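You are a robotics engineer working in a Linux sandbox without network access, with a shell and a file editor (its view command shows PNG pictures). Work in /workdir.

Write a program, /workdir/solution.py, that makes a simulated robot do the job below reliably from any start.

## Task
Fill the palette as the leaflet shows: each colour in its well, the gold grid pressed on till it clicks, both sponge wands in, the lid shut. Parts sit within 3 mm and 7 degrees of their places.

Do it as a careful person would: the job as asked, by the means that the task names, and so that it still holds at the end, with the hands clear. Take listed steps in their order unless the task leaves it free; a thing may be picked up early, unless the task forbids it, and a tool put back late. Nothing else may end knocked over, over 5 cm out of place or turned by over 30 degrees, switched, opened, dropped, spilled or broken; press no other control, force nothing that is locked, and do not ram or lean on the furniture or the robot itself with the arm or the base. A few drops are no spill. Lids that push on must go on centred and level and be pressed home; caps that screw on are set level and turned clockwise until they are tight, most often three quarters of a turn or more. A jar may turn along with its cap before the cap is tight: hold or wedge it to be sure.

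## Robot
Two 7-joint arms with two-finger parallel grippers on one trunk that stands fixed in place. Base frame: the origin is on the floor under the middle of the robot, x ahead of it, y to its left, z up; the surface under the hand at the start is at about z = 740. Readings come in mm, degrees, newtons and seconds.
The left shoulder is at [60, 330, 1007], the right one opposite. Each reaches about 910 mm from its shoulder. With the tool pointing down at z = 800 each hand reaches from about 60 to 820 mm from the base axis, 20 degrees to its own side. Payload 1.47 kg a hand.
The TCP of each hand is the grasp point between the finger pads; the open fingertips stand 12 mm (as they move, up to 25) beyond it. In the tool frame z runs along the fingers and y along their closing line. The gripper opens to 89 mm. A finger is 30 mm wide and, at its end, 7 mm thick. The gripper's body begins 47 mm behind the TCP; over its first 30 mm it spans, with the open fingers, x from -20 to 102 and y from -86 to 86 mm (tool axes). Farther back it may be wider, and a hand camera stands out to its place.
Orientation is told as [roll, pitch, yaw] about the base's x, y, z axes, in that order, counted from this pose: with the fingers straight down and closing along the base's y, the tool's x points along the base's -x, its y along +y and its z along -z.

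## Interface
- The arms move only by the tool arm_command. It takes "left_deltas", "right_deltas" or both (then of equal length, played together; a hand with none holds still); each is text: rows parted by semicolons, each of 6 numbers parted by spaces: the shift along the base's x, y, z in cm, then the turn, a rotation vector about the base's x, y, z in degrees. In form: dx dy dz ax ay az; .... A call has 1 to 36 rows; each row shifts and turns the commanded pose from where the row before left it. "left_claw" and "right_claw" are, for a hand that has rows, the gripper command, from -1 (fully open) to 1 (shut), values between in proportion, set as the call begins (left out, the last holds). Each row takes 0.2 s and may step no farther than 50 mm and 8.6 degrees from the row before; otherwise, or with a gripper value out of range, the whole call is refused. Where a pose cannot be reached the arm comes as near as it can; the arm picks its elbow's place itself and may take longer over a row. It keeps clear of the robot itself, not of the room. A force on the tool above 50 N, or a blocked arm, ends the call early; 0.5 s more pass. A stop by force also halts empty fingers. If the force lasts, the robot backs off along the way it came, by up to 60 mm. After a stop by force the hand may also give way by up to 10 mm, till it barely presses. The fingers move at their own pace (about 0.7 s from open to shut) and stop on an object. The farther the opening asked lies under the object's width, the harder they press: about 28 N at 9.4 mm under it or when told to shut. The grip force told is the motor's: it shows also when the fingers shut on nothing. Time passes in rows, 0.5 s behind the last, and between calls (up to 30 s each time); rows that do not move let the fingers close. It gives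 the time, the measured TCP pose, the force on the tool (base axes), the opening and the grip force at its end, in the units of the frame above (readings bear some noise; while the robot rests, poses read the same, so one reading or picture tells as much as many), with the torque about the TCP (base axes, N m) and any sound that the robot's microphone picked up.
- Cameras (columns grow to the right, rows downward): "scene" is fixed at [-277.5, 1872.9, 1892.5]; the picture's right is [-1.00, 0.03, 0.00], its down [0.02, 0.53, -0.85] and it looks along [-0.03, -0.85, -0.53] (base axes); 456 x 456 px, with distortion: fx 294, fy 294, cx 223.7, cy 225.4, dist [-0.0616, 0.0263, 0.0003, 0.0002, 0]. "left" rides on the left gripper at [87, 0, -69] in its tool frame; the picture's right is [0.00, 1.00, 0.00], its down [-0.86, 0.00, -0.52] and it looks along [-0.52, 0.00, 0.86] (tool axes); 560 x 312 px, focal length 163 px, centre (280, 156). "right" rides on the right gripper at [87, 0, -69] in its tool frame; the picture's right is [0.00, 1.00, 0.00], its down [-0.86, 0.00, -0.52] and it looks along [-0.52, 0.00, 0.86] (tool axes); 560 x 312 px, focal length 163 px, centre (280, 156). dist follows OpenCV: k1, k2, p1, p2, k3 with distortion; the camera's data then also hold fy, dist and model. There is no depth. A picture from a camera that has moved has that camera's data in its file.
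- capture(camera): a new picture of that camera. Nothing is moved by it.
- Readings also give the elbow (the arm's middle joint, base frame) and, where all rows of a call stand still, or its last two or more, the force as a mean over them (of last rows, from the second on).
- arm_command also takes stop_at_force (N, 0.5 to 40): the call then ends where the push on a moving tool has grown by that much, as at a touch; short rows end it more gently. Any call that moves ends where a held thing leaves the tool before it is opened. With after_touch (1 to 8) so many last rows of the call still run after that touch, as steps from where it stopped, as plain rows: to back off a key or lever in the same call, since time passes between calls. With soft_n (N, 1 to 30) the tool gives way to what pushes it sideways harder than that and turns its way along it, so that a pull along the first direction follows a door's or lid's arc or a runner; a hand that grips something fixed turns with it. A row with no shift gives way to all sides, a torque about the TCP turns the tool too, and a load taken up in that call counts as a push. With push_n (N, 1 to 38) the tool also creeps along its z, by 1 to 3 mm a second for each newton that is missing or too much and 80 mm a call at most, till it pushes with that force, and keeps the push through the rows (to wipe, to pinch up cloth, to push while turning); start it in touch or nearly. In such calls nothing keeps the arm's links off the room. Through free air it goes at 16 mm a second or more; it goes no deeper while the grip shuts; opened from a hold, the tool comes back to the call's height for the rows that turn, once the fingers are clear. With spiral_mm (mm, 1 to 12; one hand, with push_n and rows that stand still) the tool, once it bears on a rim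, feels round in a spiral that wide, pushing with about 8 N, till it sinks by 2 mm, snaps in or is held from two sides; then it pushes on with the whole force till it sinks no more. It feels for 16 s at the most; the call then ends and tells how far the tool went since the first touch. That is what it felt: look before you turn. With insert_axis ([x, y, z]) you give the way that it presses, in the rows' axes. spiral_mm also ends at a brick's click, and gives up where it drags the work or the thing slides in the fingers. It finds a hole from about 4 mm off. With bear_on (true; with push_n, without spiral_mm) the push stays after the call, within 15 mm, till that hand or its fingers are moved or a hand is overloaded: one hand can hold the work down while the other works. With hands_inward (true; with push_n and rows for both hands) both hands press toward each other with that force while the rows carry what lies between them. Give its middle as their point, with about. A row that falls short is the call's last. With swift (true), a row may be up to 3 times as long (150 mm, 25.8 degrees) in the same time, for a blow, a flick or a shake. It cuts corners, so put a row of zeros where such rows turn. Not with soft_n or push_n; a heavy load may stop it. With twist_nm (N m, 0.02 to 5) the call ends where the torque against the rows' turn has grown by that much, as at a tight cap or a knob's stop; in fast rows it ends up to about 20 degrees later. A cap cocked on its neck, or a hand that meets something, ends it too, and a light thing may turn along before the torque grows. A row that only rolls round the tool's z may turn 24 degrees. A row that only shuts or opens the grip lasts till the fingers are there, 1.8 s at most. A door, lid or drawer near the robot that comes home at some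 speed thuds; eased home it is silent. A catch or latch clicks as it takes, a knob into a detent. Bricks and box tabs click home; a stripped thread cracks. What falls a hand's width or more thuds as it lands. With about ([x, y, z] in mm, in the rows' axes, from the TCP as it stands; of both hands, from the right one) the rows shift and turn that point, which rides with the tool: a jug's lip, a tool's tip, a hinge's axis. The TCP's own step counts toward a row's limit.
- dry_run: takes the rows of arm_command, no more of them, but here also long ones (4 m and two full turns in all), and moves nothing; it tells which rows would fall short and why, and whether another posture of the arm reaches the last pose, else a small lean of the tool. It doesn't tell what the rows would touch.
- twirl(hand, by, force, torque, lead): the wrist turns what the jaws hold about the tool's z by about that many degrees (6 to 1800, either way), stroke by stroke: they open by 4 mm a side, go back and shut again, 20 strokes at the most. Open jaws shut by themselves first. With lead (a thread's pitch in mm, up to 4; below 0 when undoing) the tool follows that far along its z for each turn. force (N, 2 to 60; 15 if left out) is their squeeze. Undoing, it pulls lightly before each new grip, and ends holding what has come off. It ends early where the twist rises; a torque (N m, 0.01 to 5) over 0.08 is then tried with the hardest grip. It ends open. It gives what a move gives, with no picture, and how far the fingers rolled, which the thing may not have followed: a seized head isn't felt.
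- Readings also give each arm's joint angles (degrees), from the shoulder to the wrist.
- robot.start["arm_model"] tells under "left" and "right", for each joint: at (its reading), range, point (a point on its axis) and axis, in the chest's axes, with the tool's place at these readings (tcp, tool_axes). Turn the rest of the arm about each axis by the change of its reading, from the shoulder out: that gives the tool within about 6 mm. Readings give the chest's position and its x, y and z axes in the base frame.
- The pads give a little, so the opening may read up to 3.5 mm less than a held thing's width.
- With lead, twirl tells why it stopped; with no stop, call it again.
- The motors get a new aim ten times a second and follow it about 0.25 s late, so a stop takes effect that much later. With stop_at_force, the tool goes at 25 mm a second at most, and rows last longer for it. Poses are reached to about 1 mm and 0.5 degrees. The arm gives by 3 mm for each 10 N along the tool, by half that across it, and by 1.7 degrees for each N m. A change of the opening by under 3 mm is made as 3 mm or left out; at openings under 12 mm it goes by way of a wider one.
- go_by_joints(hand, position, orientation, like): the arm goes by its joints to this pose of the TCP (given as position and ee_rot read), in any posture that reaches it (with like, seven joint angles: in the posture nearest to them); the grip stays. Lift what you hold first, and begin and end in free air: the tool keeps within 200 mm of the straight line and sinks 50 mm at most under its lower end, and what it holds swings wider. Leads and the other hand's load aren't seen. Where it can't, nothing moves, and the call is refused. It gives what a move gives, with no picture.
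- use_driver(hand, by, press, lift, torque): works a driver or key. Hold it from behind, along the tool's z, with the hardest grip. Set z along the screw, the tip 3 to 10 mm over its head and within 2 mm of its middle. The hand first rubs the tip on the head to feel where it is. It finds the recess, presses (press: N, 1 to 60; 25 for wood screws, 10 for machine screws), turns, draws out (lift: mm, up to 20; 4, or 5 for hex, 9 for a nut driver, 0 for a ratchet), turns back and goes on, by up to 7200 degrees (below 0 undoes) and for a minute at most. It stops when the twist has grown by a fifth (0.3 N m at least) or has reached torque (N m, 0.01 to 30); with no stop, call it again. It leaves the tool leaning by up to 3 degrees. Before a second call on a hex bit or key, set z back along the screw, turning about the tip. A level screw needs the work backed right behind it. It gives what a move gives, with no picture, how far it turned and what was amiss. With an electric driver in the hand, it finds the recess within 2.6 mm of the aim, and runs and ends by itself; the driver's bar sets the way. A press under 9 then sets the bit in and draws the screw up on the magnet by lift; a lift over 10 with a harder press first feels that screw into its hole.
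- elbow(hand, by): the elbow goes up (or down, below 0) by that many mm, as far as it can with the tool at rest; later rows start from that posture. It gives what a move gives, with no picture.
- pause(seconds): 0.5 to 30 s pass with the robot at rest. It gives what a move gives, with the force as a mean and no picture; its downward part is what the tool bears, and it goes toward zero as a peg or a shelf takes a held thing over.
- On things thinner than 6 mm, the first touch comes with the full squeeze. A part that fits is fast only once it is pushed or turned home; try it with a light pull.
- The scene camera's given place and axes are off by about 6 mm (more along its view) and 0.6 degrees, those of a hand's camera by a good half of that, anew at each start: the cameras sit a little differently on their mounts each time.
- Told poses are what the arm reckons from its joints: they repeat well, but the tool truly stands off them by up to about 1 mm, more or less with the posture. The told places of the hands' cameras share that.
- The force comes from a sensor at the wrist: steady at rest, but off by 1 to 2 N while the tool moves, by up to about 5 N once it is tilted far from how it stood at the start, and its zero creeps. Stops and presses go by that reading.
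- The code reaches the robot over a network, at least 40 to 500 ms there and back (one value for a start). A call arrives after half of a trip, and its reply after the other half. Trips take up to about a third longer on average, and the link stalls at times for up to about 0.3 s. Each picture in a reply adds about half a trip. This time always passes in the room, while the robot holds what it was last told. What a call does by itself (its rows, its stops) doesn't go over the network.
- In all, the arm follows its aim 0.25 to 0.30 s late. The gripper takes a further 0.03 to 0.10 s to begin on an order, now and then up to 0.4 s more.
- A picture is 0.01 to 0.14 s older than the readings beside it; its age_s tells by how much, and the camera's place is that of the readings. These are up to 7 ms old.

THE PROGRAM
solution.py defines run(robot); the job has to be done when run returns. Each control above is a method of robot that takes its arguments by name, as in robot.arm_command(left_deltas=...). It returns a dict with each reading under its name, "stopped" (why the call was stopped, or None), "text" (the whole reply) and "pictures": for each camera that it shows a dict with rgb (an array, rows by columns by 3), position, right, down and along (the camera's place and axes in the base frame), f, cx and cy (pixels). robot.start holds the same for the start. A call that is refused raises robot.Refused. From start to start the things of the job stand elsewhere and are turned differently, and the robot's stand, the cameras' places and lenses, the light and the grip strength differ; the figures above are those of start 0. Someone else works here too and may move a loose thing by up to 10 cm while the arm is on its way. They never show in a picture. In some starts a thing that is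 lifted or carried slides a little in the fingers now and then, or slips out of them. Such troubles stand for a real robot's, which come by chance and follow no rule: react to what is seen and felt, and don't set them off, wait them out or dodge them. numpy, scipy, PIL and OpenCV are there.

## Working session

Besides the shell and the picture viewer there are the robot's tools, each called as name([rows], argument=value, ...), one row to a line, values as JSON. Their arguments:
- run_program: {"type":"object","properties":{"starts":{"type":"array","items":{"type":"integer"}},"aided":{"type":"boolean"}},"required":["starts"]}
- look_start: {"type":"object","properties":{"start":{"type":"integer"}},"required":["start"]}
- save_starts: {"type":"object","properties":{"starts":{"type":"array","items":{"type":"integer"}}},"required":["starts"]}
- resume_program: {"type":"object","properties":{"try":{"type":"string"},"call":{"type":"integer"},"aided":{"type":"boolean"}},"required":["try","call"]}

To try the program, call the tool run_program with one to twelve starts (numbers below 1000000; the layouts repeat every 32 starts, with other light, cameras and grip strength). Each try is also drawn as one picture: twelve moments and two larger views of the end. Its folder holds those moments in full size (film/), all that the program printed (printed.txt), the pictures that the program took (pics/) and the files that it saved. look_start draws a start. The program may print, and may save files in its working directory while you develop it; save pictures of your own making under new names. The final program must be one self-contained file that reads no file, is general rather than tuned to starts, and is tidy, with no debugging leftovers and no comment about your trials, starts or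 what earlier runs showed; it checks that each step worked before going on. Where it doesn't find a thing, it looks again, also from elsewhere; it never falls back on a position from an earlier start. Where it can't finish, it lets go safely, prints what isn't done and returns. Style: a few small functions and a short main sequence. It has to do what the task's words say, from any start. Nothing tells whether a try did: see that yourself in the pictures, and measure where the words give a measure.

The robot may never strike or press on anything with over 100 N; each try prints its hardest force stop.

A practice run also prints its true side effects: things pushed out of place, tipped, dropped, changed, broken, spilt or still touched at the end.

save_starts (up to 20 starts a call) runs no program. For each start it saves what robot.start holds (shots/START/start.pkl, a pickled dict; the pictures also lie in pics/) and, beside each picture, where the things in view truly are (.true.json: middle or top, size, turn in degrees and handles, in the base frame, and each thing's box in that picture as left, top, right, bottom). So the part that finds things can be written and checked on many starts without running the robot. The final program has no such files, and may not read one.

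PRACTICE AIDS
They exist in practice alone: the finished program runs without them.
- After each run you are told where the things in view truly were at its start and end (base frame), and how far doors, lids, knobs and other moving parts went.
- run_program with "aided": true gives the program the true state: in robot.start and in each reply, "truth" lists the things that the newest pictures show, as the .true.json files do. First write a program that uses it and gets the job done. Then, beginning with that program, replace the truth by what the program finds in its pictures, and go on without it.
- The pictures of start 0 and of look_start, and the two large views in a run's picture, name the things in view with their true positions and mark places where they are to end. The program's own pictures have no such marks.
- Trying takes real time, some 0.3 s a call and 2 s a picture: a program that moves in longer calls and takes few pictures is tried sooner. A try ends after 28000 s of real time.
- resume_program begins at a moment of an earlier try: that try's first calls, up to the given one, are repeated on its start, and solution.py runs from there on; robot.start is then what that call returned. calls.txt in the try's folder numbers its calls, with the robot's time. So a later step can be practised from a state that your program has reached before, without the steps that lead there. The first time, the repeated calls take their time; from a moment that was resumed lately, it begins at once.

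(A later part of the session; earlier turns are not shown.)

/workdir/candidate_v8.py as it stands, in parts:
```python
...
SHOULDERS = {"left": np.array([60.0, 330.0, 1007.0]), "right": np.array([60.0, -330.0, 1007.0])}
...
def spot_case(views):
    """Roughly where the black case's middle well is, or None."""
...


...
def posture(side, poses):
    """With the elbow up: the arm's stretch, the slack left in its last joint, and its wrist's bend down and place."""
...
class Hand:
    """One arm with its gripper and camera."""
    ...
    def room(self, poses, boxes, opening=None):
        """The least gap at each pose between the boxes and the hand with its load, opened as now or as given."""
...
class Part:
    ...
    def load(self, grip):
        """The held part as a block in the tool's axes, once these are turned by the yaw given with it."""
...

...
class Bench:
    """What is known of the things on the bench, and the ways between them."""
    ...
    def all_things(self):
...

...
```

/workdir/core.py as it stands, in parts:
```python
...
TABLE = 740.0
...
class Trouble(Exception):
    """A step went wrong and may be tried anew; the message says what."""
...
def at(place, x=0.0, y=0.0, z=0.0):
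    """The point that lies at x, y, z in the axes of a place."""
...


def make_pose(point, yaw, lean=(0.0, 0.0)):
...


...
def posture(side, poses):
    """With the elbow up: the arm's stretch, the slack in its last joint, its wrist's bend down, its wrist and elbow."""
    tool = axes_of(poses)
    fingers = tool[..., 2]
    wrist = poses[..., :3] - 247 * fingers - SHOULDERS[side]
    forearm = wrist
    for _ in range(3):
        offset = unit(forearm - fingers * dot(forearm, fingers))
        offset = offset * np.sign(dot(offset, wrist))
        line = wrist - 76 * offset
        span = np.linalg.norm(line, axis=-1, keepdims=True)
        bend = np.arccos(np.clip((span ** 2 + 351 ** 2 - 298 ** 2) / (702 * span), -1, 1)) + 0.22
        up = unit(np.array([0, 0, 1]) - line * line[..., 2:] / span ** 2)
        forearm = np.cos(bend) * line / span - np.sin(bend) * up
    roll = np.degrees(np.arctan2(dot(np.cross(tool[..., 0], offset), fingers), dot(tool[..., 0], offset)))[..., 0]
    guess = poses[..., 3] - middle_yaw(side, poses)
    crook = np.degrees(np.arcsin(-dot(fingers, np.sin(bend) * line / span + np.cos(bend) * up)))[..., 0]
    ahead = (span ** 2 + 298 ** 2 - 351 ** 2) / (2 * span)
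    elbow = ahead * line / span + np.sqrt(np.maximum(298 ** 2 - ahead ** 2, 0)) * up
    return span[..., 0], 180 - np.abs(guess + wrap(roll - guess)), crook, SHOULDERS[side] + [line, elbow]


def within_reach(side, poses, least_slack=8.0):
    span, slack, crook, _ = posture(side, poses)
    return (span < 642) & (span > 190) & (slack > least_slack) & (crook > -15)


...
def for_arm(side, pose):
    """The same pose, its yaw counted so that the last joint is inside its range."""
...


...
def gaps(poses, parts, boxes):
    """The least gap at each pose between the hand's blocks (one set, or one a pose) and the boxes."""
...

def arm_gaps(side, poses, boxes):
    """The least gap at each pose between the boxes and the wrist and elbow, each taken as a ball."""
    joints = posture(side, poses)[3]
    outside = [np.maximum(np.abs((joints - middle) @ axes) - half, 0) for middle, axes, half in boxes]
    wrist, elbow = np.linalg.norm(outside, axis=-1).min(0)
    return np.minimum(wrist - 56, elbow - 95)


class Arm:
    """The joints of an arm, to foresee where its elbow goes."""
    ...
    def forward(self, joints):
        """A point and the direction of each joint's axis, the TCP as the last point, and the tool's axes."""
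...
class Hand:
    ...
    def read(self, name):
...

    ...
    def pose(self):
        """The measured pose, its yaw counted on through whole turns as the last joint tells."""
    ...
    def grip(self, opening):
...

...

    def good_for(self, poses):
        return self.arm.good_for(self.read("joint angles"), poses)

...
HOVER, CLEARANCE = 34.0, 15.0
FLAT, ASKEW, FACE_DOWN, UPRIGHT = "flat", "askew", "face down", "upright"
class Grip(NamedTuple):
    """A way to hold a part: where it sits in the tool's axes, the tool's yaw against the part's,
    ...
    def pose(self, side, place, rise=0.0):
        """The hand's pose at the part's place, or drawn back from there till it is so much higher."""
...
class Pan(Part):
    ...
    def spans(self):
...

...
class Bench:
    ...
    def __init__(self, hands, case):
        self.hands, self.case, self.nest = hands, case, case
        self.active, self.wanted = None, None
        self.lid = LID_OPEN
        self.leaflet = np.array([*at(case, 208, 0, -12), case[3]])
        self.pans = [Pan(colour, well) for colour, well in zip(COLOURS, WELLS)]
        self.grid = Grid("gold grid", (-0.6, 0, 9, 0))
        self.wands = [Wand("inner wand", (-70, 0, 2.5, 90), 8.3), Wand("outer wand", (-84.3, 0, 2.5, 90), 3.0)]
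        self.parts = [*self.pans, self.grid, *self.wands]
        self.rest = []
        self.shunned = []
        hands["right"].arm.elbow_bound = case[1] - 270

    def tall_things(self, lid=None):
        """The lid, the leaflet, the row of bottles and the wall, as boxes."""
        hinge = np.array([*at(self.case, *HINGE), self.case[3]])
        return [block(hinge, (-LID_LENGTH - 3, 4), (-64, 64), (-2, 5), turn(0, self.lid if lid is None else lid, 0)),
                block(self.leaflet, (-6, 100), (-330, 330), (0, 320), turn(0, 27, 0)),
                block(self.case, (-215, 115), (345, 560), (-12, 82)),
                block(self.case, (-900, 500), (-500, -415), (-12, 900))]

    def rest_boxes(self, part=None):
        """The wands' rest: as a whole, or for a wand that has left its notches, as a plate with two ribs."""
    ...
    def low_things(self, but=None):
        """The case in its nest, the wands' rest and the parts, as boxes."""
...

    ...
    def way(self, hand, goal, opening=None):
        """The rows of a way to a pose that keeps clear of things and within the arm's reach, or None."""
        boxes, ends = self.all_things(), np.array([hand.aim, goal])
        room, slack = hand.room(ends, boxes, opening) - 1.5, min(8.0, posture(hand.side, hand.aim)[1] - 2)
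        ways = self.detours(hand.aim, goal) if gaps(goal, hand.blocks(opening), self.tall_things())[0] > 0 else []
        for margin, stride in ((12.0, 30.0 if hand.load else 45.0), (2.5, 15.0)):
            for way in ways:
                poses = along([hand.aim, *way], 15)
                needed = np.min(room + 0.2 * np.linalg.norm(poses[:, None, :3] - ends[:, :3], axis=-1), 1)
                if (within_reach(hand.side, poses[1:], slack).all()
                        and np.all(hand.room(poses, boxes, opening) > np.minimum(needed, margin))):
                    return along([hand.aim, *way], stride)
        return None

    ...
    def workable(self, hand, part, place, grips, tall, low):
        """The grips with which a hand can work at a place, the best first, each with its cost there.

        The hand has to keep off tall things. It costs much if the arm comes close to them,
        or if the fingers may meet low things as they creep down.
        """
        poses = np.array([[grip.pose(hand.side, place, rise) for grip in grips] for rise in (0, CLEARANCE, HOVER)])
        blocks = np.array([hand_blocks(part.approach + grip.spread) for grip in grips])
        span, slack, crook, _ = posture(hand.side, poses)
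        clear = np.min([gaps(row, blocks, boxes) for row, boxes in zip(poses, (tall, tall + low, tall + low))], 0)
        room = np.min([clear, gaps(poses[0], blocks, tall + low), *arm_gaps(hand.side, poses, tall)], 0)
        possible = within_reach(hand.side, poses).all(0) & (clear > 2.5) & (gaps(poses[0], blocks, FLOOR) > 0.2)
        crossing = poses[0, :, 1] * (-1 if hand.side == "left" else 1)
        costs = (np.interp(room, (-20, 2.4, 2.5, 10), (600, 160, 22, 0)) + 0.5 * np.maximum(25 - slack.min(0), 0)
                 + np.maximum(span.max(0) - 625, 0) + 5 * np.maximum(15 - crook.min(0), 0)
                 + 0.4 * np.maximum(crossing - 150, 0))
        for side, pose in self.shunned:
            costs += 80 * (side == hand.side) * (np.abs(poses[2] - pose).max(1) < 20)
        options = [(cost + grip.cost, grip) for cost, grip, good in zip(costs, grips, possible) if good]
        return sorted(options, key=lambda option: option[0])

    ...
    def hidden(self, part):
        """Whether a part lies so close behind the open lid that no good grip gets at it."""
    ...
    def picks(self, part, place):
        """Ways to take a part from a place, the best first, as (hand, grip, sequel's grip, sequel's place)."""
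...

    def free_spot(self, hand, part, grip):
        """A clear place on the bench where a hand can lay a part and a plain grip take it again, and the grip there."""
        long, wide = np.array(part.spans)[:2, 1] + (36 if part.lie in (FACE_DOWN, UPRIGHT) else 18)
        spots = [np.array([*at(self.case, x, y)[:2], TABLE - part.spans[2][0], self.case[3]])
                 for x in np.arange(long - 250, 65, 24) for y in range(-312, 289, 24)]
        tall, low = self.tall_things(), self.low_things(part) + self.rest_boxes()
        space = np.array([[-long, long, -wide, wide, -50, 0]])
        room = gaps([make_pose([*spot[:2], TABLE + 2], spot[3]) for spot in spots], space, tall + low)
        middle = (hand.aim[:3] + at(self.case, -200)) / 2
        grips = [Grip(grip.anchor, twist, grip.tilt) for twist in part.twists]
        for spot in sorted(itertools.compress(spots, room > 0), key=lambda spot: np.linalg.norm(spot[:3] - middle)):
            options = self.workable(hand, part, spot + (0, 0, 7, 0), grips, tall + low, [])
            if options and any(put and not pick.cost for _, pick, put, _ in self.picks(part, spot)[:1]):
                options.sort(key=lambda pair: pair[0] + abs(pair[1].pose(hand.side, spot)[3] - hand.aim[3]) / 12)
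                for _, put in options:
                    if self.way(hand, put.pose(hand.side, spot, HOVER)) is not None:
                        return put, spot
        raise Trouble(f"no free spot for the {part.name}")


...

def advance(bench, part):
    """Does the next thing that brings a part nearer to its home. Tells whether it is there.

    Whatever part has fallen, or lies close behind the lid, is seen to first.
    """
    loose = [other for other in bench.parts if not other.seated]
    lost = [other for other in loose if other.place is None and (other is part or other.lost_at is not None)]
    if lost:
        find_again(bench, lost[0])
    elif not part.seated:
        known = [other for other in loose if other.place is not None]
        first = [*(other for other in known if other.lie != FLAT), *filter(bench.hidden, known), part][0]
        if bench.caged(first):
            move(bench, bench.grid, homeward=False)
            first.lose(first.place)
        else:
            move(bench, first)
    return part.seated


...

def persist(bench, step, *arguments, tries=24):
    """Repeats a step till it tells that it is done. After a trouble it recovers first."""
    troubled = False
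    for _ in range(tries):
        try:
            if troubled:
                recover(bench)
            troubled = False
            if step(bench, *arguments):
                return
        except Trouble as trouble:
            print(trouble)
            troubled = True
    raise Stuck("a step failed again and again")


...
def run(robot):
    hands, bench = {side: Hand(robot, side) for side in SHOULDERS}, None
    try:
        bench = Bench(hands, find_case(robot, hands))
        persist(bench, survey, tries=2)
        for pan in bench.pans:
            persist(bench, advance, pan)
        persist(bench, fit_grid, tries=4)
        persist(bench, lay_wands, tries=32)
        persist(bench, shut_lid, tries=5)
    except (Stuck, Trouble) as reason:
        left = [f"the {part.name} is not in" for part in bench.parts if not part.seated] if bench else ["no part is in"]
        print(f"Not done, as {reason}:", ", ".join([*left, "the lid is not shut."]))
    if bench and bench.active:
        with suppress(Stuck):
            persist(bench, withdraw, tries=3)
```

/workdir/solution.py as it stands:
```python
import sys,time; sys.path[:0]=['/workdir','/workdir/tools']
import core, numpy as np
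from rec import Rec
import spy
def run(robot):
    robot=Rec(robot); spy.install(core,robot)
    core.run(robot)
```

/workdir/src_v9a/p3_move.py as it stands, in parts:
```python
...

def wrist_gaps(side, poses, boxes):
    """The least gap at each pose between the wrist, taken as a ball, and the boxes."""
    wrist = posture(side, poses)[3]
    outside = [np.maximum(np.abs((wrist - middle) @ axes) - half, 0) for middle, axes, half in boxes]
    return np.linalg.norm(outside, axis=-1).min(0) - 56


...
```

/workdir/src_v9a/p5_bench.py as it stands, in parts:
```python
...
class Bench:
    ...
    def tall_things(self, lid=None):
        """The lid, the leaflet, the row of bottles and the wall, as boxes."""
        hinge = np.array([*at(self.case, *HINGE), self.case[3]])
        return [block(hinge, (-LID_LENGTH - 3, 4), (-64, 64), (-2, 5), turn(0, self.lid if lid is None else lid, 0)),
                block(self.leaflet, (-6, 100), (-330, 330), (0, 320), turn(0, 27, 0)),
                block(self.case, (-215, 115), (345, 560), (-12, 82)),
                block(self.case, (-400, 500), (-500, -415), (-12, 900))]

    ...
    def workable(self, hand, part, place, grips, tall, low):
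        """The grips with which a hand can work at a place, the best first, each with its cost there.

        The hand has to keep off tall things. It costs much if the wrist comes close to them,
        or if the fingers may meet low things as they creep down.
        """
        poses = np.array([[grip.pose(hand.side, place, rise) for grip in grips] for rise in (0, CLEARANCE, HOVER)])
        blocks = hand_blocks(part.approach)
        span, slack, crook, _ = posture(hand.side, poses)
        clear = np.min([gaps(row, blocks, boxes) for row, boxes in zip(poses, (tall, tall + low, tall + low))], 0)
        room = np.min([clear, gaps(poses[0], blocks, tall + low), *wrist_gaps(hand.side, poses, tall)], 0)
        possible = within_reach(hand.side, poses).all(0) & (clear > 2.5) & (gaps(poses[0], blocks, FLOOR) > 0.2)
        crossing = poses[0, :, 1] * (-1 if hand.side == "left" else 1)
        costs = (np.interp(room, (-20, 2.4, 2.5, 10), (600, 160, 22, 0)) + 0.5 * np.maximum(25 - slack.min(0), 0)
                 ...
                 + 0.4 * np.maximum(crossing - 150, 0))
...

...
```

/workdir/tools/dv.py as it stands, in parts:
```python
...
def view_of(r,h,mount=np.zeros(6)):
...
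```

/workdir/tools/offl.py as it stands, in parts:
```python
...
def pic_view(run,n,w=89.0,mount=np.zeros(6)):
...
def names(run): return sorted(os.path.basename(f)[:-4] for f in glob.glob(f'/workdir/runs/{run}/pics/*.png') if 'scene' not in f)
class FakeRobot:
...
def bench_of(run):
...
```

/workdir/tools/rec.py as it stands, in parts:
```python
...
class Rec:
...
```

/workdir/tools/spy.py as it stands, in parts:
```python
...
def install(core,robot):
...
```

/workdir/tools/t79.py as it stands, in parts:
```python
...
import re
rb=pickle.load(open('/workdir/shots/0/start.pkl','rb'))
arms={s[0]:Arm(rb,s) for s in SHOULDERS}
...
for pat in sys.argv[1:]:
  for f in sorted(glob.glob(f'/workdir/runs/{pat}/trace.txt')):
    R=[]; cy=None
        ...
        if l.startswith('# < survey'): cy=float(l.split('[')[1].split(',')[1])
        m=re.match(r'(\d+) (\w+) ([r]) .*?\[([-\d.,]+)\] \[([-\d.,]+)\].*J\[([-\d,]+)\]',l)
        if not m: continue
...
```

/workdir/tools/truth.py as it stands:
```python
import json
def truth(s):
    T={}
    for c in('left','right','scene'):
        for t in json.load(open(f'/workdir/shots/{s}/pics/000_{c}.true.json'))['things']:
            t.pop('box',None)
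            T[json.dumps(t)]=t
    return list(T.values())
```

```bash
cd /workdir && cp candidate_v8.py solution.py; head -16 runs/052_start2210/trace.txt | cut -c1-200; cat > tools/t82.py <<'EOF'
from dv import *
L=load('/workdir/runs/052_start2210/log.pkl'); st=L[0][2]
print(st['right_position'],st['right_ee_rot'],st['right_joint angles'],st['right_elbow'])
for n in range(1,8):
    k,a,r=L[n]; print(n,k,{x:y for x,y in a.items() if 'deltas' not in x},r.get('right_elbow'),r.get('right_joint angles'))
class R: start=st
hands={s:Hand(R,s) for s in SHOULDERS}
b=Bench(hands,spot_case([h.view_of(st) for h in hands.values()])); print(b.case)
h=hands['right']; print(h.aim,posture('right',h.aim),h.room(h.aim,b.all_things()))
EOF
python tools/t82.py
```

```text
# > survey .
1 go_ r 1  1.7 [440.0,-315.3,979.0] [0.2,-0.2,-0.2] F[-0.2,-0.1,-0.4] w 88.8   | J[-42,-24,39,133,16,67,168]
2 arm r 30  8.3 [359.6,-331.9,1013.9] [0.0,0.1,-136.6] F[0.0,0.0,0.3] w 88.8   | J[6,-36,-5,141,-3,75,-41]
3 arm r 4  9.7 [350.6,-333.8,1016.3] [0.1,0.2,-112.6] F[-0.2,0.1,0.3] w 88.8   | J[10,-38,-8,142,-5,76,-63]
4 arm r 4  12.2 [345.3,-335.8,1018.7] [-0.2,-0.6,-95.6] F[0.0,-0.1,0.0] w 88.8 STOP 4 (right hand): the arm was blocked (forearm on something outside  | J[9,-39,-8,142,-6,77,-80]
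# PRINT the right hand was stopped in row 4 (right hand): the arm was blocked (forearm on something outside)
5 arm r 3  14.8 [338.5,-334.8,1019.0] [-0.1,-0.6,-80.8] F[0.1,0.3,0.1] w 88.8 STOP 3 (right hand): the arm was blocked (forearm on something outside  | J[9,-40,-7,143,-5,78,-95]
# PRINT the right hand was stopped in row 3 (right hand): the arm was blocked (forearm on something outside)
6 arm r 2  15.8 [339.9,-335.4,1020.0] [-0.2,-0.1,-80.8] F[-0.1,0.1,0.1] w 88.8   | J[9,-40,-8,142,-5,78,-95]
7 arm l 14 claw=-1.0 19.3 [555.5,111.2,889.9] [0.1,0.0,96.1] F[0.0,0.1,0.2] w 88.8   | J[16,18,9,107,-4,55,-58]
8 capture left taken
9 arm l 13 claw=-1.0 22.7 [625.2,96.7,860.5] [0.1,0.1,6.0] F[0.0,0.1,0.0] w 88.8   | J[5,35,22,88,-15,59,-143]
10 capture left taken
11 arm l 14  26.8 [339.4,480.5,1020.0] [-0.2,0.3,108.2] F[0.2,0.1,0.0] w 88.8   | J[-27,-32,-2,137,0,74,-100]
12 go_ r 1  27.9 [339.8,-335.6,1020.4] [-0.2,-0.1,-80.8] F[0.0,-0.1,0.3] w 88.8   | J[-1,-40,0,142,0,78,-100]
13 arm r 30 claw=-1.0 34.5 [540.4,-87.8,949.6] [0.3,0.1,96.0] F[-0.2,0.2,0.2] w 88.8   | J[16,14,12,102,-3,64,113]
[440.3, -315.4, 979.7] [0.1, -0.1, 0.0] [-81.0, -53.7, 62.2, 129.0, 45.8, 85.4, 142.7] [71.1, -103.9, 1200.0]
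1 go_by_joints {'hand': 'right', 'position': [440.3, -315.4, 979.7], 'orientation': [0.1, -0.1, 0.0], 'like': [-42.96707424813788, -23.6216750331659, 40.0, 132.32510128214355, 16.37192039104787, 66.96617486195878, 168.05157088647348]} [22.9, -252.1, 1291.9] [-42.1, -23.5, 39.3, 132.6, 16.2, 66.7, 168.4]
2 arm_command {} [-67.0, -347.1, 1275.1] [5.5, -35.7, -4.7, 140.8, -2.7, 74.7, -41.0]
3 arm_command {} [-76.0, -361.0, 1270.1] [9.8, -38.0, -8.2, 141.6, -5.1, 76.0, -62.9]
4 arm_command {} [-79.9, -359.9, 1267.9] [9.4, -38.8, -7.7, 141.7, -5.6, 77.2, -79.7]
5 arm_command {} [-87.0, -359.9, 1264.0] [8.9, -40.4, -7.1, 142.6, -5.3, 77.7, -94.6]
6 arm_command {} [-86.0, -360.0, 1264.9] [9.0, -40.0, -7.5, 142.2, -5.0, 77.8, -94.9]
7 arm_command {'left_claw': -1.0} [-86.0, -360.0, 1264.9] [9.0, -40.0, -7.5, 142.2, -5.0, 77.8, -94.9]
[633. -75. 752.  -4.]
[ 4.40300000e+02 -3.15400000e+02  9.79700000e+02 -3.59999913e+02
  1.00000051e-01 -9.99998984e-02] (array(375.10584303), np.float64(-2.1056227246389483), array(64.79722838), array([[ 363.92034447, -318.62346696, 1226.5618186 ],
       [  21.47213928, -331.44219855, 1302.49538746]])) [21.5244546]
```

```bash
cd /workdir && cat > tools/t83.py <<'EOF'
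from dv import *
import re
rb=pickle.load(open('/workdir/shots/0/start.pkl','rb'))
arm=Arm(rb,'right'); R=[]; n=0
for pat in sys.argv[1:]:
  for f in sorted(glob.glob(f'/workdir/runs/{pat}/trace.txt')):
    T=open(f).read().split('\n'); cy=[float(l.split('[')[1].split(',')[1]) for l in T if l.startswith('# < survey True')]
    if not cy: continue
    best=None; n+=1
    for l in T:
        m=re.match(r'(\d+) (\w+) ([r]) .*?\[([-\d.,]+)\] \[([-\d.,]+)\].*J\[([-\d,]+)\]',l)
        if not m: continue
        J=np.array(eval(m[6]),float)
        if cy[0]<-100 and abs(J[2])<15: continue
        P,Ln,_=arm.forward(J)
        r=(round(P[3,1]-cy[0]),f.split('/')[-2],round(cy[0]),m[1],m[2],m[4],m[6],P[3].round().tolist(),'blocked' in l)
        if best is None or r<best: best=r
        if 'blocked' in l: print('BLOCKED',r,l[l.index('blocked'):][:40])
    if best: R.append(best)
print(n)
for r in sorted(R)[:24]: print(*r)
EOF
python tools/t83.py '03[3-9]*' '04*' '05*'
```

```text
BLOCKED (-309, '048_start3027', -70, '353', 'go_', '308.0,-160.6,938.8', '20,-54,28,168,6,44,-17', [-146.0, -379.0, 1217.0], True) blocked (forearm on something outsid  | 
BLOCKED (-336, '048_start3027', -70, '355', 'go_', '283.1,-80.0,903.4', '45,-34,16,166,-34,34,43', [-37.0, -406.0, 1278.0], True) blocked; the commanded pose is now t  | 
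BLOCKED (-318, '048_start3029', -70, '427', 'arm', '333.8,-117.4,900.6', '35,-33,12,166,-36,28,29', [-42.0, -388.0, 1281.0], True) blocked (forearm on something outside  |
BLOCKED (-289, '052_start2210', -71, '4', 'arm', '345.3,-335.8,1018.7', '9,-39,-8,142,-6,77,-80', [-81.0, -360.0, 1267.0], True) blocked (forearm on something outside  |
BLOCKED (-289, '052_start2210', -71, '5', 'arm', '338.5,-334.8,1019.0', '9,-40,-7,143,-5,78,-95', [-86.0, -360.0, 1265.0], True) blocked (forearm on something outside  |
78
-336 048_start3027 -70 355 go_ 283.1,-80.0,903.4 45,-34,16,166,-34,34,43 [-37.0, -406.0, 1278.0] True
-318 048_start3029 -70 427 arm 333.8,-117.4,900.6 35,-33,12,166,-36,28,29 [-42.0, -388.0, 1281.0] True
-295 035_start1091 -68 2 arm 526.9,-345.9,1027.9 73,-7,-71,109,-7,73,160 [102.0, -363.0, 1300.0] False
-290 052_start2210 -71 3 arm 350.6,-333.8,1016.3 10,-38,-8,142,-5,76,-63 [-76.0, -362.0, 1270.0] False
-287 044_start3000 -70 96 arm 543.9,-145.4,808.9 -20,29,43,116,-28,46,-140 [237.0, -357.0, 1245.0] False
-284 044_start3001 -120 197 arm 544.5,-413.0,764.5 -33,25,23,123,-17,34,-138 [212.0, -404.0, 1252.0] False
-283 044_start3008 -70 653 arm 720.2,-316.8,814.6 -3,65,-9,42,27,88,-40 [347.0, -353.0, 1084.0] False
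-280 047_start3021 -70 265 arm 460.6,-242.0,763.6 -23,15,33,141,-17,28,-132 [180.0, -350.0, 1279.0] False
-280 050_start3036 -120 462 arm 499.3,-162.3,814.3 -47,23,60,135,6,27,-79 [188.0, -401.0, 1266.0] False
-278 050_start3026 -71 371 arm 306.3,-249.2,856.1 12,-34,7,167,6,47,-166 [-59.0, -349.0, 1279.0] False
-276 045_start3005 -70 2 arm 352.1,-332.5,1025.8 5,-37,-4,140,-2,77,-58 [-74.0, -346.0, 1272.0] False
-275 035_start1001 -70 4 arm 346.4,-327.5,1018.7 5,-38,-3,142,-2,77,-90 [-78.0, -345.0, 1270.0] False
-275 035_start1045 -70 2 arm 357.6,-330.7,1020.1 5,-36,-4,140,-2,76,-42 [-69.0, -345.0, 1275.0] False
-275 045_start3008 -70 94 arm 617.5,-259.6,939.7 -14,20,24,97,-9,65,-147 [206.0, -345.0, 1266.0] False
-274 044_start3005 -70 2 arm 351.6,-332.2,1025.2 4,-38,-4,140,-2,77,-58 [-79.0, -344.0, 1270.0] False
-274 050_start3034 -69 54 arm 339.6,-329.1,1019.8 4,-40,-3,142,-2,77,-98 [-88.0, -343.0, 1265.0] False
-273 045_start3010 -70 2 arm 354.2,-329.5,1026.1 4,-37,-3,140,-2,77,-59 [-74.0, -342.0, 1272.0] False
-273 050_start3035 -69 2 arm 360.8,-328.6,1013.6 4,-35,-3,141,-2,75,-36 [-65.0, -342.0, 1277.0] False
-272 035_start1071 -71 2 arm 352.7,-334.6,1025.5 4,-37,-3,140,-2,77,-66 [-74.0, -342.0, 1272.0] False
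-272 037_start1071 -71 2 arm 352.4,-335.0,1025.8 4,-37,-4,140,-2,77,-66 [-74.0, -343.0, 1272.0] False
-272 037_start1101 -70 2 arm 361.0,-327.8,1029.6 4,-36,-3,138,-2,77,-49 [-69.0, -342.0, 1275.0] False
-272 049_start3029 -70 258 arm 382.4,-252.5,806.6 22,-6,-23,156,47,40,50 [84.0, -343.0, 1303.0] False
-271 035_start1043 -71 2 arm 357.3,-329.0,1024.7 4,-36,-3,140,-2,77,-58 [-69.0, -342.0, 1275.0] False
-271 035_start1064 -70 2 arm 348.9,-325.4,1030.8 4,-38,-2,140,-1,78,-49 [-79.0, -342.0, 1270.0] False
```

```bash
cd /workdir && python - <<'EOF'
def sub(f,a,b,n=1):
    s=open(f).read(); assert s.count(a)==n,(f,a,s.count(a)); open(f,'w').write(s.replace(a,b))
f='src/p3_move.py'
sub(f,'''crook, SHOULDERS[side] + [line, elbow]
''','''crook, *SHOULDERS[side] + [line, elbow]
''')
sub(f,'span, slack, crook, _ = posture(side, poses)','span, slack, crook, *_ = posture(side, poses)')
sub(f,'''def arm_gaps(side, poses, boxes):
    """The least gap at each pose between the boxes and the wrist and elbow, each taken as a ball."""
    joints = posture(side, poses)[3]
    outside = [np.maximum(np.abs((joints - middle) @ axes) - half, 0) for middle, axes, half in boxes]
    wrist, elbow = np.linalg.norm(outside, axis=-1).min(0)
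    return np.minimum(wrist - 56, elbow - 95)
''','''def wrist_gaps(side, poses, boxes):
    """The least gap at each pose between the wrist, taken as a ball, and the boxes."""
    wrist = posture(side, poses)[3]
    outside = [np.maximum(np.abs((wrist - middle) @ axes) - half, 0) for middle, axes, half in boxes]
    return np.linalg.norm(outside, axis=-1).min(0) - 56
''')
sub(f,'arm_gaps','wrist_gaps')
sub(f,'''    def good_for(self, poses):
''','''    def can_pass(self, poses):
        """Whether poses are within reach with the elbow well off the wall, or at least no worse than the present one."""
        _, slack, _, _, elbow = posture(self.side, self.aim)
        return (within_reach(self.side, poses, min(8.0, slack - 2)).all()
                and posture(self.side, poses)[4][:, 1].min() > min(self.arm.elbow_bound - 50, elbow[1] - 5))

    def good_for(self, poses):
''')
f='src/p5_bench.py'
sub(f,'arm_gaps','wrist_gaps')
sub(f,'(-900, 500), (-500, -415)','(-400, 500), (-500, -415)')
sub(f,'if the arm comes close','if the wrist comes close')
sub(f,'span, slack, crook, _ = posture(','span, slack, crook, *_ = posture(')
sub(f,'case[1] - 270','case[1] - 266')
sub(f,'''        room, slack = hand.room(ends, boxes, opening) - 1.5, min(8.0, posture(hand.side, hand.aim)[1] - 2)
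''','''        room = hand.room(ends, boxes, opening) - 1.5
''')
sub(f,'''                if (within_reach(hand.side, poses[1:], slack).all()
                        and np.all(hand.room(poses, boxes, opening) > np.minimum(needed, margin))):
''','''                if hand.can_pass(poses[1:]) and np.all(hand.room(poses, boxes, opening) > np.minimum(needed, margin)):
''')
EOF
python tools/dv.py; awk 'length>120' core.py
cat > tools/t84.py <<'EOF'
from offl import *
import time
run='051_start2208'
b=bench_of(run); print(b.case); ns=names(run); print(ns[-22:])
p=b.pans[0]; b.pans[8].place=np.array([490,-45,748,-90.])
for n in ns[-4:]:
    v=pic_view(run,n); print(n,v.tcp.round())
for h in b.hands.values(): h.aim=for_arm(h.side,b.pose(0,0,90,0) if h.side=='right' else make_pose([340,480,1020],108))
for place in ([450,140,748,-21.],[452,146,748,-21.],[440,150,748,30.]):
  p.place=np.array(place); p.lie=FACE_DOWN
  pk=b.picks(p,p.place)
  for h,g,put,goal in pk[:5]:
    hover=g.pose(h.side,p.place,HOVER); ok=b.way(h,hover,p.approach) is not None
    old=h.aim; h.aim=hover; h.load=(p,g); pl=p.place; p.place=None; h.reply=dict(h.reply); h.reply[h.side+'_grip_width']=28
    t=time.time()
    try: r=b.free_spot(h,p,g); r=(r[0].twist,r[1].round())
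    except Trouble as e: r=e
    h.aim=old; h.load=None; p.place=pl
    print(h.side,g.twist,g.tilt,put is not None,ok,hover.round(),np.round(posture(h.side,hover)[:3]),r,round(time.time()-t,1))
  print()
EOF
python tools/t84.py
```

```text
        """Whether poses are within reach with the elbow well off the wall, or at least no worse than the present one."""
[ 6.35853123e+02 -7.05046890e+01  7.52000000e+02 -8.88448520e-02]
['032_right', '035_right', '039_right', '043_right', '063_right', '067_right', '069_right', '082_right', '092_right', '094_right', '096_right', '099_right', '104_left', '106_left', '109_left', '111_left', '116_right', '118_right', '121_right', '124_right', '126_right', '128_right']
121_right [ 526. -131.  910.]
124_right [ 617. -260.  940.]
126_right [507. -70. 849.]
128_right [638. -71. 830.]
right 270 0 False True [ 450.  140.  802. -111.    0.    0.] [536. 161.  51.] no free spot for the cream pan 2.9
right 90 0 False True [ 450.  140.  802. -291.    0.    0.] [536.  19.  51.] no free spot for the cream pan 2.9
left 90 0 False True [450. 140. 802.  69.   0.   0.] [360.  95.  35.] no free spot for the cream pan 0.7
left 270 0 False True [450. 140. 802. 249.   0.   0.] [360.  85.  35.] no free spot for the cream pan 0.7
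right 270 15 False True [ 448.  135.  804. -111.   14.   -5.] [473. 152.  26.] no free spot for the cream pan 2.9

right 270 0 False True [ 452.  146.  802. -111.    0.    0.] [542. 162.  51.] no free spot for the cream pan 3.0
right 90 0 False True [ 452.  146.  802. -291.    0.    0.] [542.  18.  51.] no free spot for the cream pan 3.0
left 90 0 False True [452. 146. 802.  69.   0.   0.] [359.  94.  34.] no free spot for the cream pan 0.7
left 270 0 False True [452. 146. 802. 249.   0.   0.] [359.  86.  34.] no free spot for the cream pan 0.7
right 102 0 False True [ 452.  146.  802. -279.    0.    0.] [542.  30.  51.] no free spot for the cream pan 3.0

right 180 0 False True [ 440.  150.  802. -150.    0.    0.] [538. 158.  51.] no free spot for the cream pan 2.9
right 0 0 False True [440. 150. 802.  30.   0.   0.] [538.  22.  51.] no free spot for the cream pan 2.9
right 180 -15 False True [ 444.  153.  804. -150.   -8.   13.] [606. 162.  77.] no free spot for the cream pan 2.9
right 192 0 False True [ 440.  150.  802. -138.    0.    0.] [538. 170.  51.] no free spot for the cream pan 2.9
left 180 0 False True [440. 150. 802. 210.   0.   0.] [347. 125.  34.] no free spot for the cream pan 0.7
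```

```bash
cd /workdir && python - <<'EOF'
def sub(f,a,b,n=1):
    s=open(f).read(); assert s.count(a)==n,(f,a,s.count(a)); open(f,'w').write(s.replace(a,b))
sub('src/p3_move.py','"""Whether poses are within reach with the elbow well off the wall, or at least no worse than the present one."""',
 '"""Whether poses are within reach with the elbow off the wall, or at least no worse than the present one."""')
f='src/p5_bench.py'
s=open(f).read(); i=s.index('    def free_spot(')
s=s[:i]+'''    def clear_spots(self, hand, part, things, margin):
        """The places on the bench with a margin between a part and the things, the nearest first."""
        long, wide = np.array(part.spans)[:2, 1] + margin
        spots = [np.array([*at(self.case, x, y)[:2], TABLE - part.spans[2][0], self.case[3]])
                 for x in np.arange(long - 250, 65, 24) for y in range(-312, 289, 24)]
        space = np.array([[-long, long, -wide, wide, -50, 0]])
        room = gaps([make_pose([*spot[:2], TABLE + 2], spot[3]) for spot in spots], space, things)
        middle = (hand.aim[:3] + at(self.case, -200)) / 2
        return sorted(itertools.compress(spots, room > 0), key=lambda spot: np.linalg.norm(spot[:3] - middle))

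    def free_spot(self, hand, part, grip):
        """The grip and the place to lay a part on the bench, if possible where a plain grip can take it on."""
        things = self.tall_things() + self.low_things(part) + self.rest_boxes()
        roomy = self.clear_spots(hand, part, things, 36 if part.lie in (FACE_DOWN, UPRIGHT) else 18)
        handy = (spot for spot in roomy if any(put and not pick.cost for _, pick, put, _ in self.picks(part, spot)[:1]))
        grips = [Grip(grip.anchor, twist, grip.tilt) for twist in part.twists]
        for spot in itertools.chain(handy, roomy, self.clear_spots(hand, part, things, 12)):
            options = self.workable(hand, part, spot + (0, 0, 7, 0), grips, things, [])
            options.sort(key=lambda pair: pair[0] + abs(pair[1].pose(hand.side, spot)[3] - hand.aim[3]) / 12)
            for _, put in options:
                if self.way(hand, put.pose(hand.side, spot, HOVER)) is not None:
                    return put, spot
        raise Trouble(f"no free spot for the {part.name}")
'''
open(f,'w').write(s)
f='src/p6_steps.py'
sub(f,'''def advance(bench, part):
    """Does the next thing that brings a part nearer to its home. Tells whether it is there.

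    Whatever part has fallen, or lies close behind the lid, is seen to first.
    """
''','''def most_urgent(bench, part):
    """What to move now for a part's sake. Whatever has fallen, or lies close behind the lid, comes first.

    A pan that lies face down on the bench takes room to turn over, so it waits till the other pans are in.
    """
    known = [other for other in bench.parts if not other.seated and other.place is not None]
    waiting = [other for other in known if other.lie == FACE_DOWN and other.place[2] <= other.found_at]
    fallen = [other for other in known if other.lie != FLAT and other not in waiting]
    sooner = [other for other in known if part in waiting and other in bench.pans and other not in waiting]
    return [*fallen, *filter(bench.hidden, known), *sooner, part][0]


def advance(bench, part):
    """Does the next thing that brings a part nearer to its home. Tells whether it is there."""
''')
sub(f,'''        known = [other for other in loose if other.place is not None]
        first = [*(other for other in known if other.lie != FLAT), *filter(bench.hidden, known), part][0]
''','''        first = most_urgent(bench, part)
''')
sub(f,'*arguments, tries=24):','*arguments, tries=32):')
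sub(f,'persist(bench, lay_wands, tries=32)','persist(bench, lay_wands)')
EOF
python tools/dv.py; awk 'length>120' core.py; python tools/t84.py | tail -19; cat tools/stagesol.py tools/stage.py | cut -c1-220
```

```text
128_right [638. -71. 830.]
right 270 0 False True [ 450.  140.  802. -111.    0.    0.] [536. 161.  51.] (270, array([436.,  98., 748.,  -0.])) 2.9
right 90 0 False True [ 450.  140.  802. -291.    0.    0.] [536.  19.  51.] (90, array([436.,  98., 748.,  -0.])) 2.9
left 90 0 False True [450. 140. 802.  69.   0.   0.] [360.  95.  35.] (90, array([436.,  98., 748.,  -0.])) 2.9
left 270 0 False True [450. 140. 802. 249.   0.   0.] [360.  85.  35.] (270, array([436.,  98., 748.,  -0.])) 2.9
right 270 15 False True [ 448.  135.  804. -111.   14.   -5.] [473. 152.  26.] (270, array([436.,  98., 748.,  -0.])) 2.9

right 270 0 False True [ 452.  146.  802. -111.    0.    0.] [542. 162.  51.] (270, array([436.,  98., 748.,  -0.])) 2.9
right 90 0 False True [ 452.  146.  802. -291.    0.    0.] [542.  18.  51.] (90, array([436.,  98., 748.,  -0.])) 2.9
left 90 0 False True [452. 146. 802.  69.   0.   0.] [359.  94.  34.] (90, array([436.,  98., 748.,  -0.])) 2.9
left 270 0 False True [452. 146. 802. 249.   0.   0.] [359.  86.  34.] (270, array([436.,  98., 748.,  -0.])) 2.8
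right 102 0 False True [ 452.  146.  802. -279.    0.    0.] [542.  30.  51.] (90, array([436.,  98., 748.,  -0.])) 2.8

right 180 0 False True [ 440.  150.  802. -150.    0.    0.] [538. 158.  51.] (180, array([436.,  98., 748.,  -0.])) 2.8
right 0 0 False True [440. 150. 802.  30.   0.   0.] [538.  22.  51.] (0, array([436.,  98., 748.,  -0.])) 2.9
right 180 -15 False True [ 444.  153.  804. -150.   -8.   13.] [606. 162.  77.] (180, array([436.,  98., 748.,  -0.])) 3.1
right 192 0 False True [ 440.  150.  802. -138.    0.    0.] [538. 170.  51.] (180, array([436.,  98., 748.,  -0.])) 3.0
left 180 0 False True [440. 150. 802. 210.   0.   0.] [347. 125.  34.] (180, array([436.,  98., 748.,  -0.])) 2.9

import sys,time; sys.path[:0]=['/workdir','/workdir/tools']
import core, numpy as np
from rec import Rec
import spy, stage
def run(robot):
    robot=Rec(robot); spy.install(core,robot); stage.install(core,robot,dict(Pan=0.3,Grid=0.8,Wand=0.7),7,0.4)
    core.run(robot)
"""dev: stages drops of held parts, to exercise the recovery"""
import numpy as np
def install(core,robot,chance,most=8,flip=0.0):
    from core import Trouble,Hand,Bench,along,make_pose,at,for_arm,TABLE
    rng=np.random.default_rng(int(abs(robot.start['right_position'][0])*10+abs(robot.start['left_position'][1])*1000)+int(robot.start['pictures']['left']['rgb'][100,100].sum()))
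    seat=core.seat; n=[0]; done={}
    def s2(bench,hand,grip):
        part=hand.load[0]; kind=type(part).__name__
        if n[0]<most and done.get(part.name,0)<1 and rng.random()<chance[kind]:
            done[part.name]=1; n[0]+=1
            spots=[at(bench.case,rng.uniform(-110,60),rng.uniform(-100,100))]*4
            if kind=='Grid': spots=[at(bench.case,rng.uniform(-130,-10),rng.uniform(-140,140))]
            if kind=='Pan':
                spots+=[at(bench.grid.place,*rng.uniform(-65,65,2))]*2+[at(bench.rest[0],*rng.uniform(-40,40,2))]
                spots+=[at(p.place,*rng.uniform(-20,20,2)) for p in bench.pans if p.place is not None and not p.seated][:1]
            spot=spots[rng.integers(len(spots))]
            goal=hand.aim.copy(); goal[:2]=spot[:2]; goal[2]=TABLE+rng.uniform(70,100)
            for k in range(20):
                g=goal.copy(); g[3]+=rng.uniform(-60,60)*(1+k/5); g[4:]=rng.uniform(-1,1,2)*(25 if kind=='Pan' else 4)*(rng.random()<flip)
                g=for_arm(hand.side,g)
                if hand.room(g,bench.all_things(),part.approach+10)[0]>8 and bench.way(hand,g) is not None:
                    bench.fly(hand,g); hand.grip(part.approach+4)
                    core.print('STAGED drop',part.name,g.round())
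                    raise Trouble('staged')
        return seat(bench,hand,grip)
    core.seat=s2
```

```bash
cd /workdir && cat > tools/t85.py <<'EOF'
from offl import *
seen={}
for r in sorted(glob.glob('/workdir/runs/0[3-5]*_start*'),reverse=True):
    s=int(r.split('start')[1]); 
    if s%32 not in seen and len(glob.glob(r+'/pics/*.png'))>40: seen[s%32]=os.path.basename(r)
B={}
for k in sorted(seen):
    try: b=bench_of(seen[k])
    except Exception as e: print(k,'ERR',e); continue
    B[k]=dict(case=b.case,leaflet=b.leaflet,rest=b.rest,parts=[p.place for p in b.parts])
pickle.dump(B,open('/workdir/tools/benches.pkl','wb')); print(len(B))
EOF
timeout 580 python tools/t85.py
cat > tools/t86.py <<'EOF'
from offl import *
B=pickle.load(open('/workdir/tools/benches.pkl','rb'))
def make(k):
    d=B[k]; rb=FakeRobot(); hands={s:Hand(rb,s) for s in SHOULDERS}; b=Bench(hands,d['case']); b.leaflet=d['leaflet']; b.rest=d['rest']
    for p,q in zip(b.parts,d['parts']): p.place=q
    b.active=hands['right']
    for h in hands.values(): h.aim=for_arm(h.side,b.pose(0,0,90,0))
    return b
if __name__=='__main__':
  for k in B:
    b=make(k); p=b.pans[0]; p.place=None; p.lie=FACE_DOWN; out=[]
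    for empty in(0,1):
        if empty:
            for q in b.pans[1:]: q.place=q.goal(b.case); q.seated=True
        things=b.tall_things()+b.low_things(p)+b.rest_boxes()
        roomy=b.clear_spots(b.active,p,things,36); n=0
        for s in roomy:
            n+=any(put and not pick.cost for _,pick,put,_ in b.picks(p,s)[:1])
            if n>=5: break
        out.append((len(roomy),n))
    print(k,b.case[:2].round(),out,flush=True)
EOF
```

```text
32
```

```bash
cd /workdir && timeout 570 python tools/t86.py
```

```text
0 [636. -71.] [(35, 0), (116, 5)]
1 [ 586. -121.] [(15, 4), (110, 5)]
2 [634. -71.] [(55, 5), (141, 5)]
3 [585. -69.] [(33, 5), (111, 5)]
4 [ 585. -119.] [(43, 5), (128, 5)]
5 [635. -69.] [(41, 4), (121, 5)]
6 [535. -69.] [(35, 2), (106, 5)]
7 [ 535. -170.] [(61, 5), (106, 5)]
8 [536. -71.] [(71, 5), (156, 5)]
9 [635. -70.] [(64, 5), (124, 5)]
10 [ 536. -120.] [(56, 5), (146, 5)]
11 [437. -70.] [(62, 5), (161, 5)]
12 [ 586. -120.] [(41, 5), (93, 5)]
13 [535. -70.] [(39, 5), (148, 5)]
14 [537. -69.] [(37, 5), (104, 5)]
15 [434. -70.] [(60, 5), (160, 5)]
16 [536. -69.] [(60, 4), (134, 5)]
17 [ 586. -120.] [(37, 5), (110, 5)]
18 [535. -71.] [(44, 5), (135, 5)]
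19 [537. -70.] [(37, 3), (139, 5)]
20 [ 587. -120.] [(53, 2), (145, 5)]
21 [534. -70.] [(92, 5), (162, 5)]
22 [536. -71.] [(66, 5), (165, 5)]
23 [ 636. -120.] [(53, 2), (104, 5)]
24 [537. -69.] [(26, 5), (84, 5)]
25 [ 585. -121.] [(52, 5), (131, 5)]
26 [636. -72.] [(65, 5), (137, 5)]
27 [535. -70.] [(81, 5), (152, 5)]
28 [ 635. -121.] [(56, 5), (124, 5)]
29 [587. -69.] [(56, 5), (123, 5)]
30 [534. -69.] [(71, 5), (158, 5)]
31 [637. -71.] [(48, 5), (126, 5)]
```

```bash
cd /workdir && cat > tools/downsol.py <<'EOF'
import sys,time; sys.path[:0]=['/workdir','/workdir/tools']
import core, numpy as np
from rec import Rec
import spy
from core import Trouble,FACE_DOWN,FLAT
def run(robot):
    robot=Rec(robot); spy.install(core,robot)
    rng=np.random.default_rng(int(abs(robot.start['right_position'][0])*10+abs(robot.start['left_position'][1])*1000))
    move=core.move; done=[]; chosen=set(rng.choice(7,2,replace=False)+[0,0])
    core.print('CHOSEN',chosen)
    def m2(bench,part,homeward=True):
        if part in bench.pans and bench.pans.index(part) in chosen and part not in done and part.lie==FLAT and not bench.hidden(part):
            done.append(part); part.lie=FACE_DOWN
            try:
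                for k in range(3):
                    move(bench,part)
                    if part.place is None: core.print('STAGED face down',part.name); return
            finally: part.lie=FLAT
            core.print('NOT STAGED',part.name); return
        return move(bench,part,homeward)
    core.move=m2
    core.run(robot)
EOF
cp tools/downsol.py solution.py
```

```text
(no output)
```

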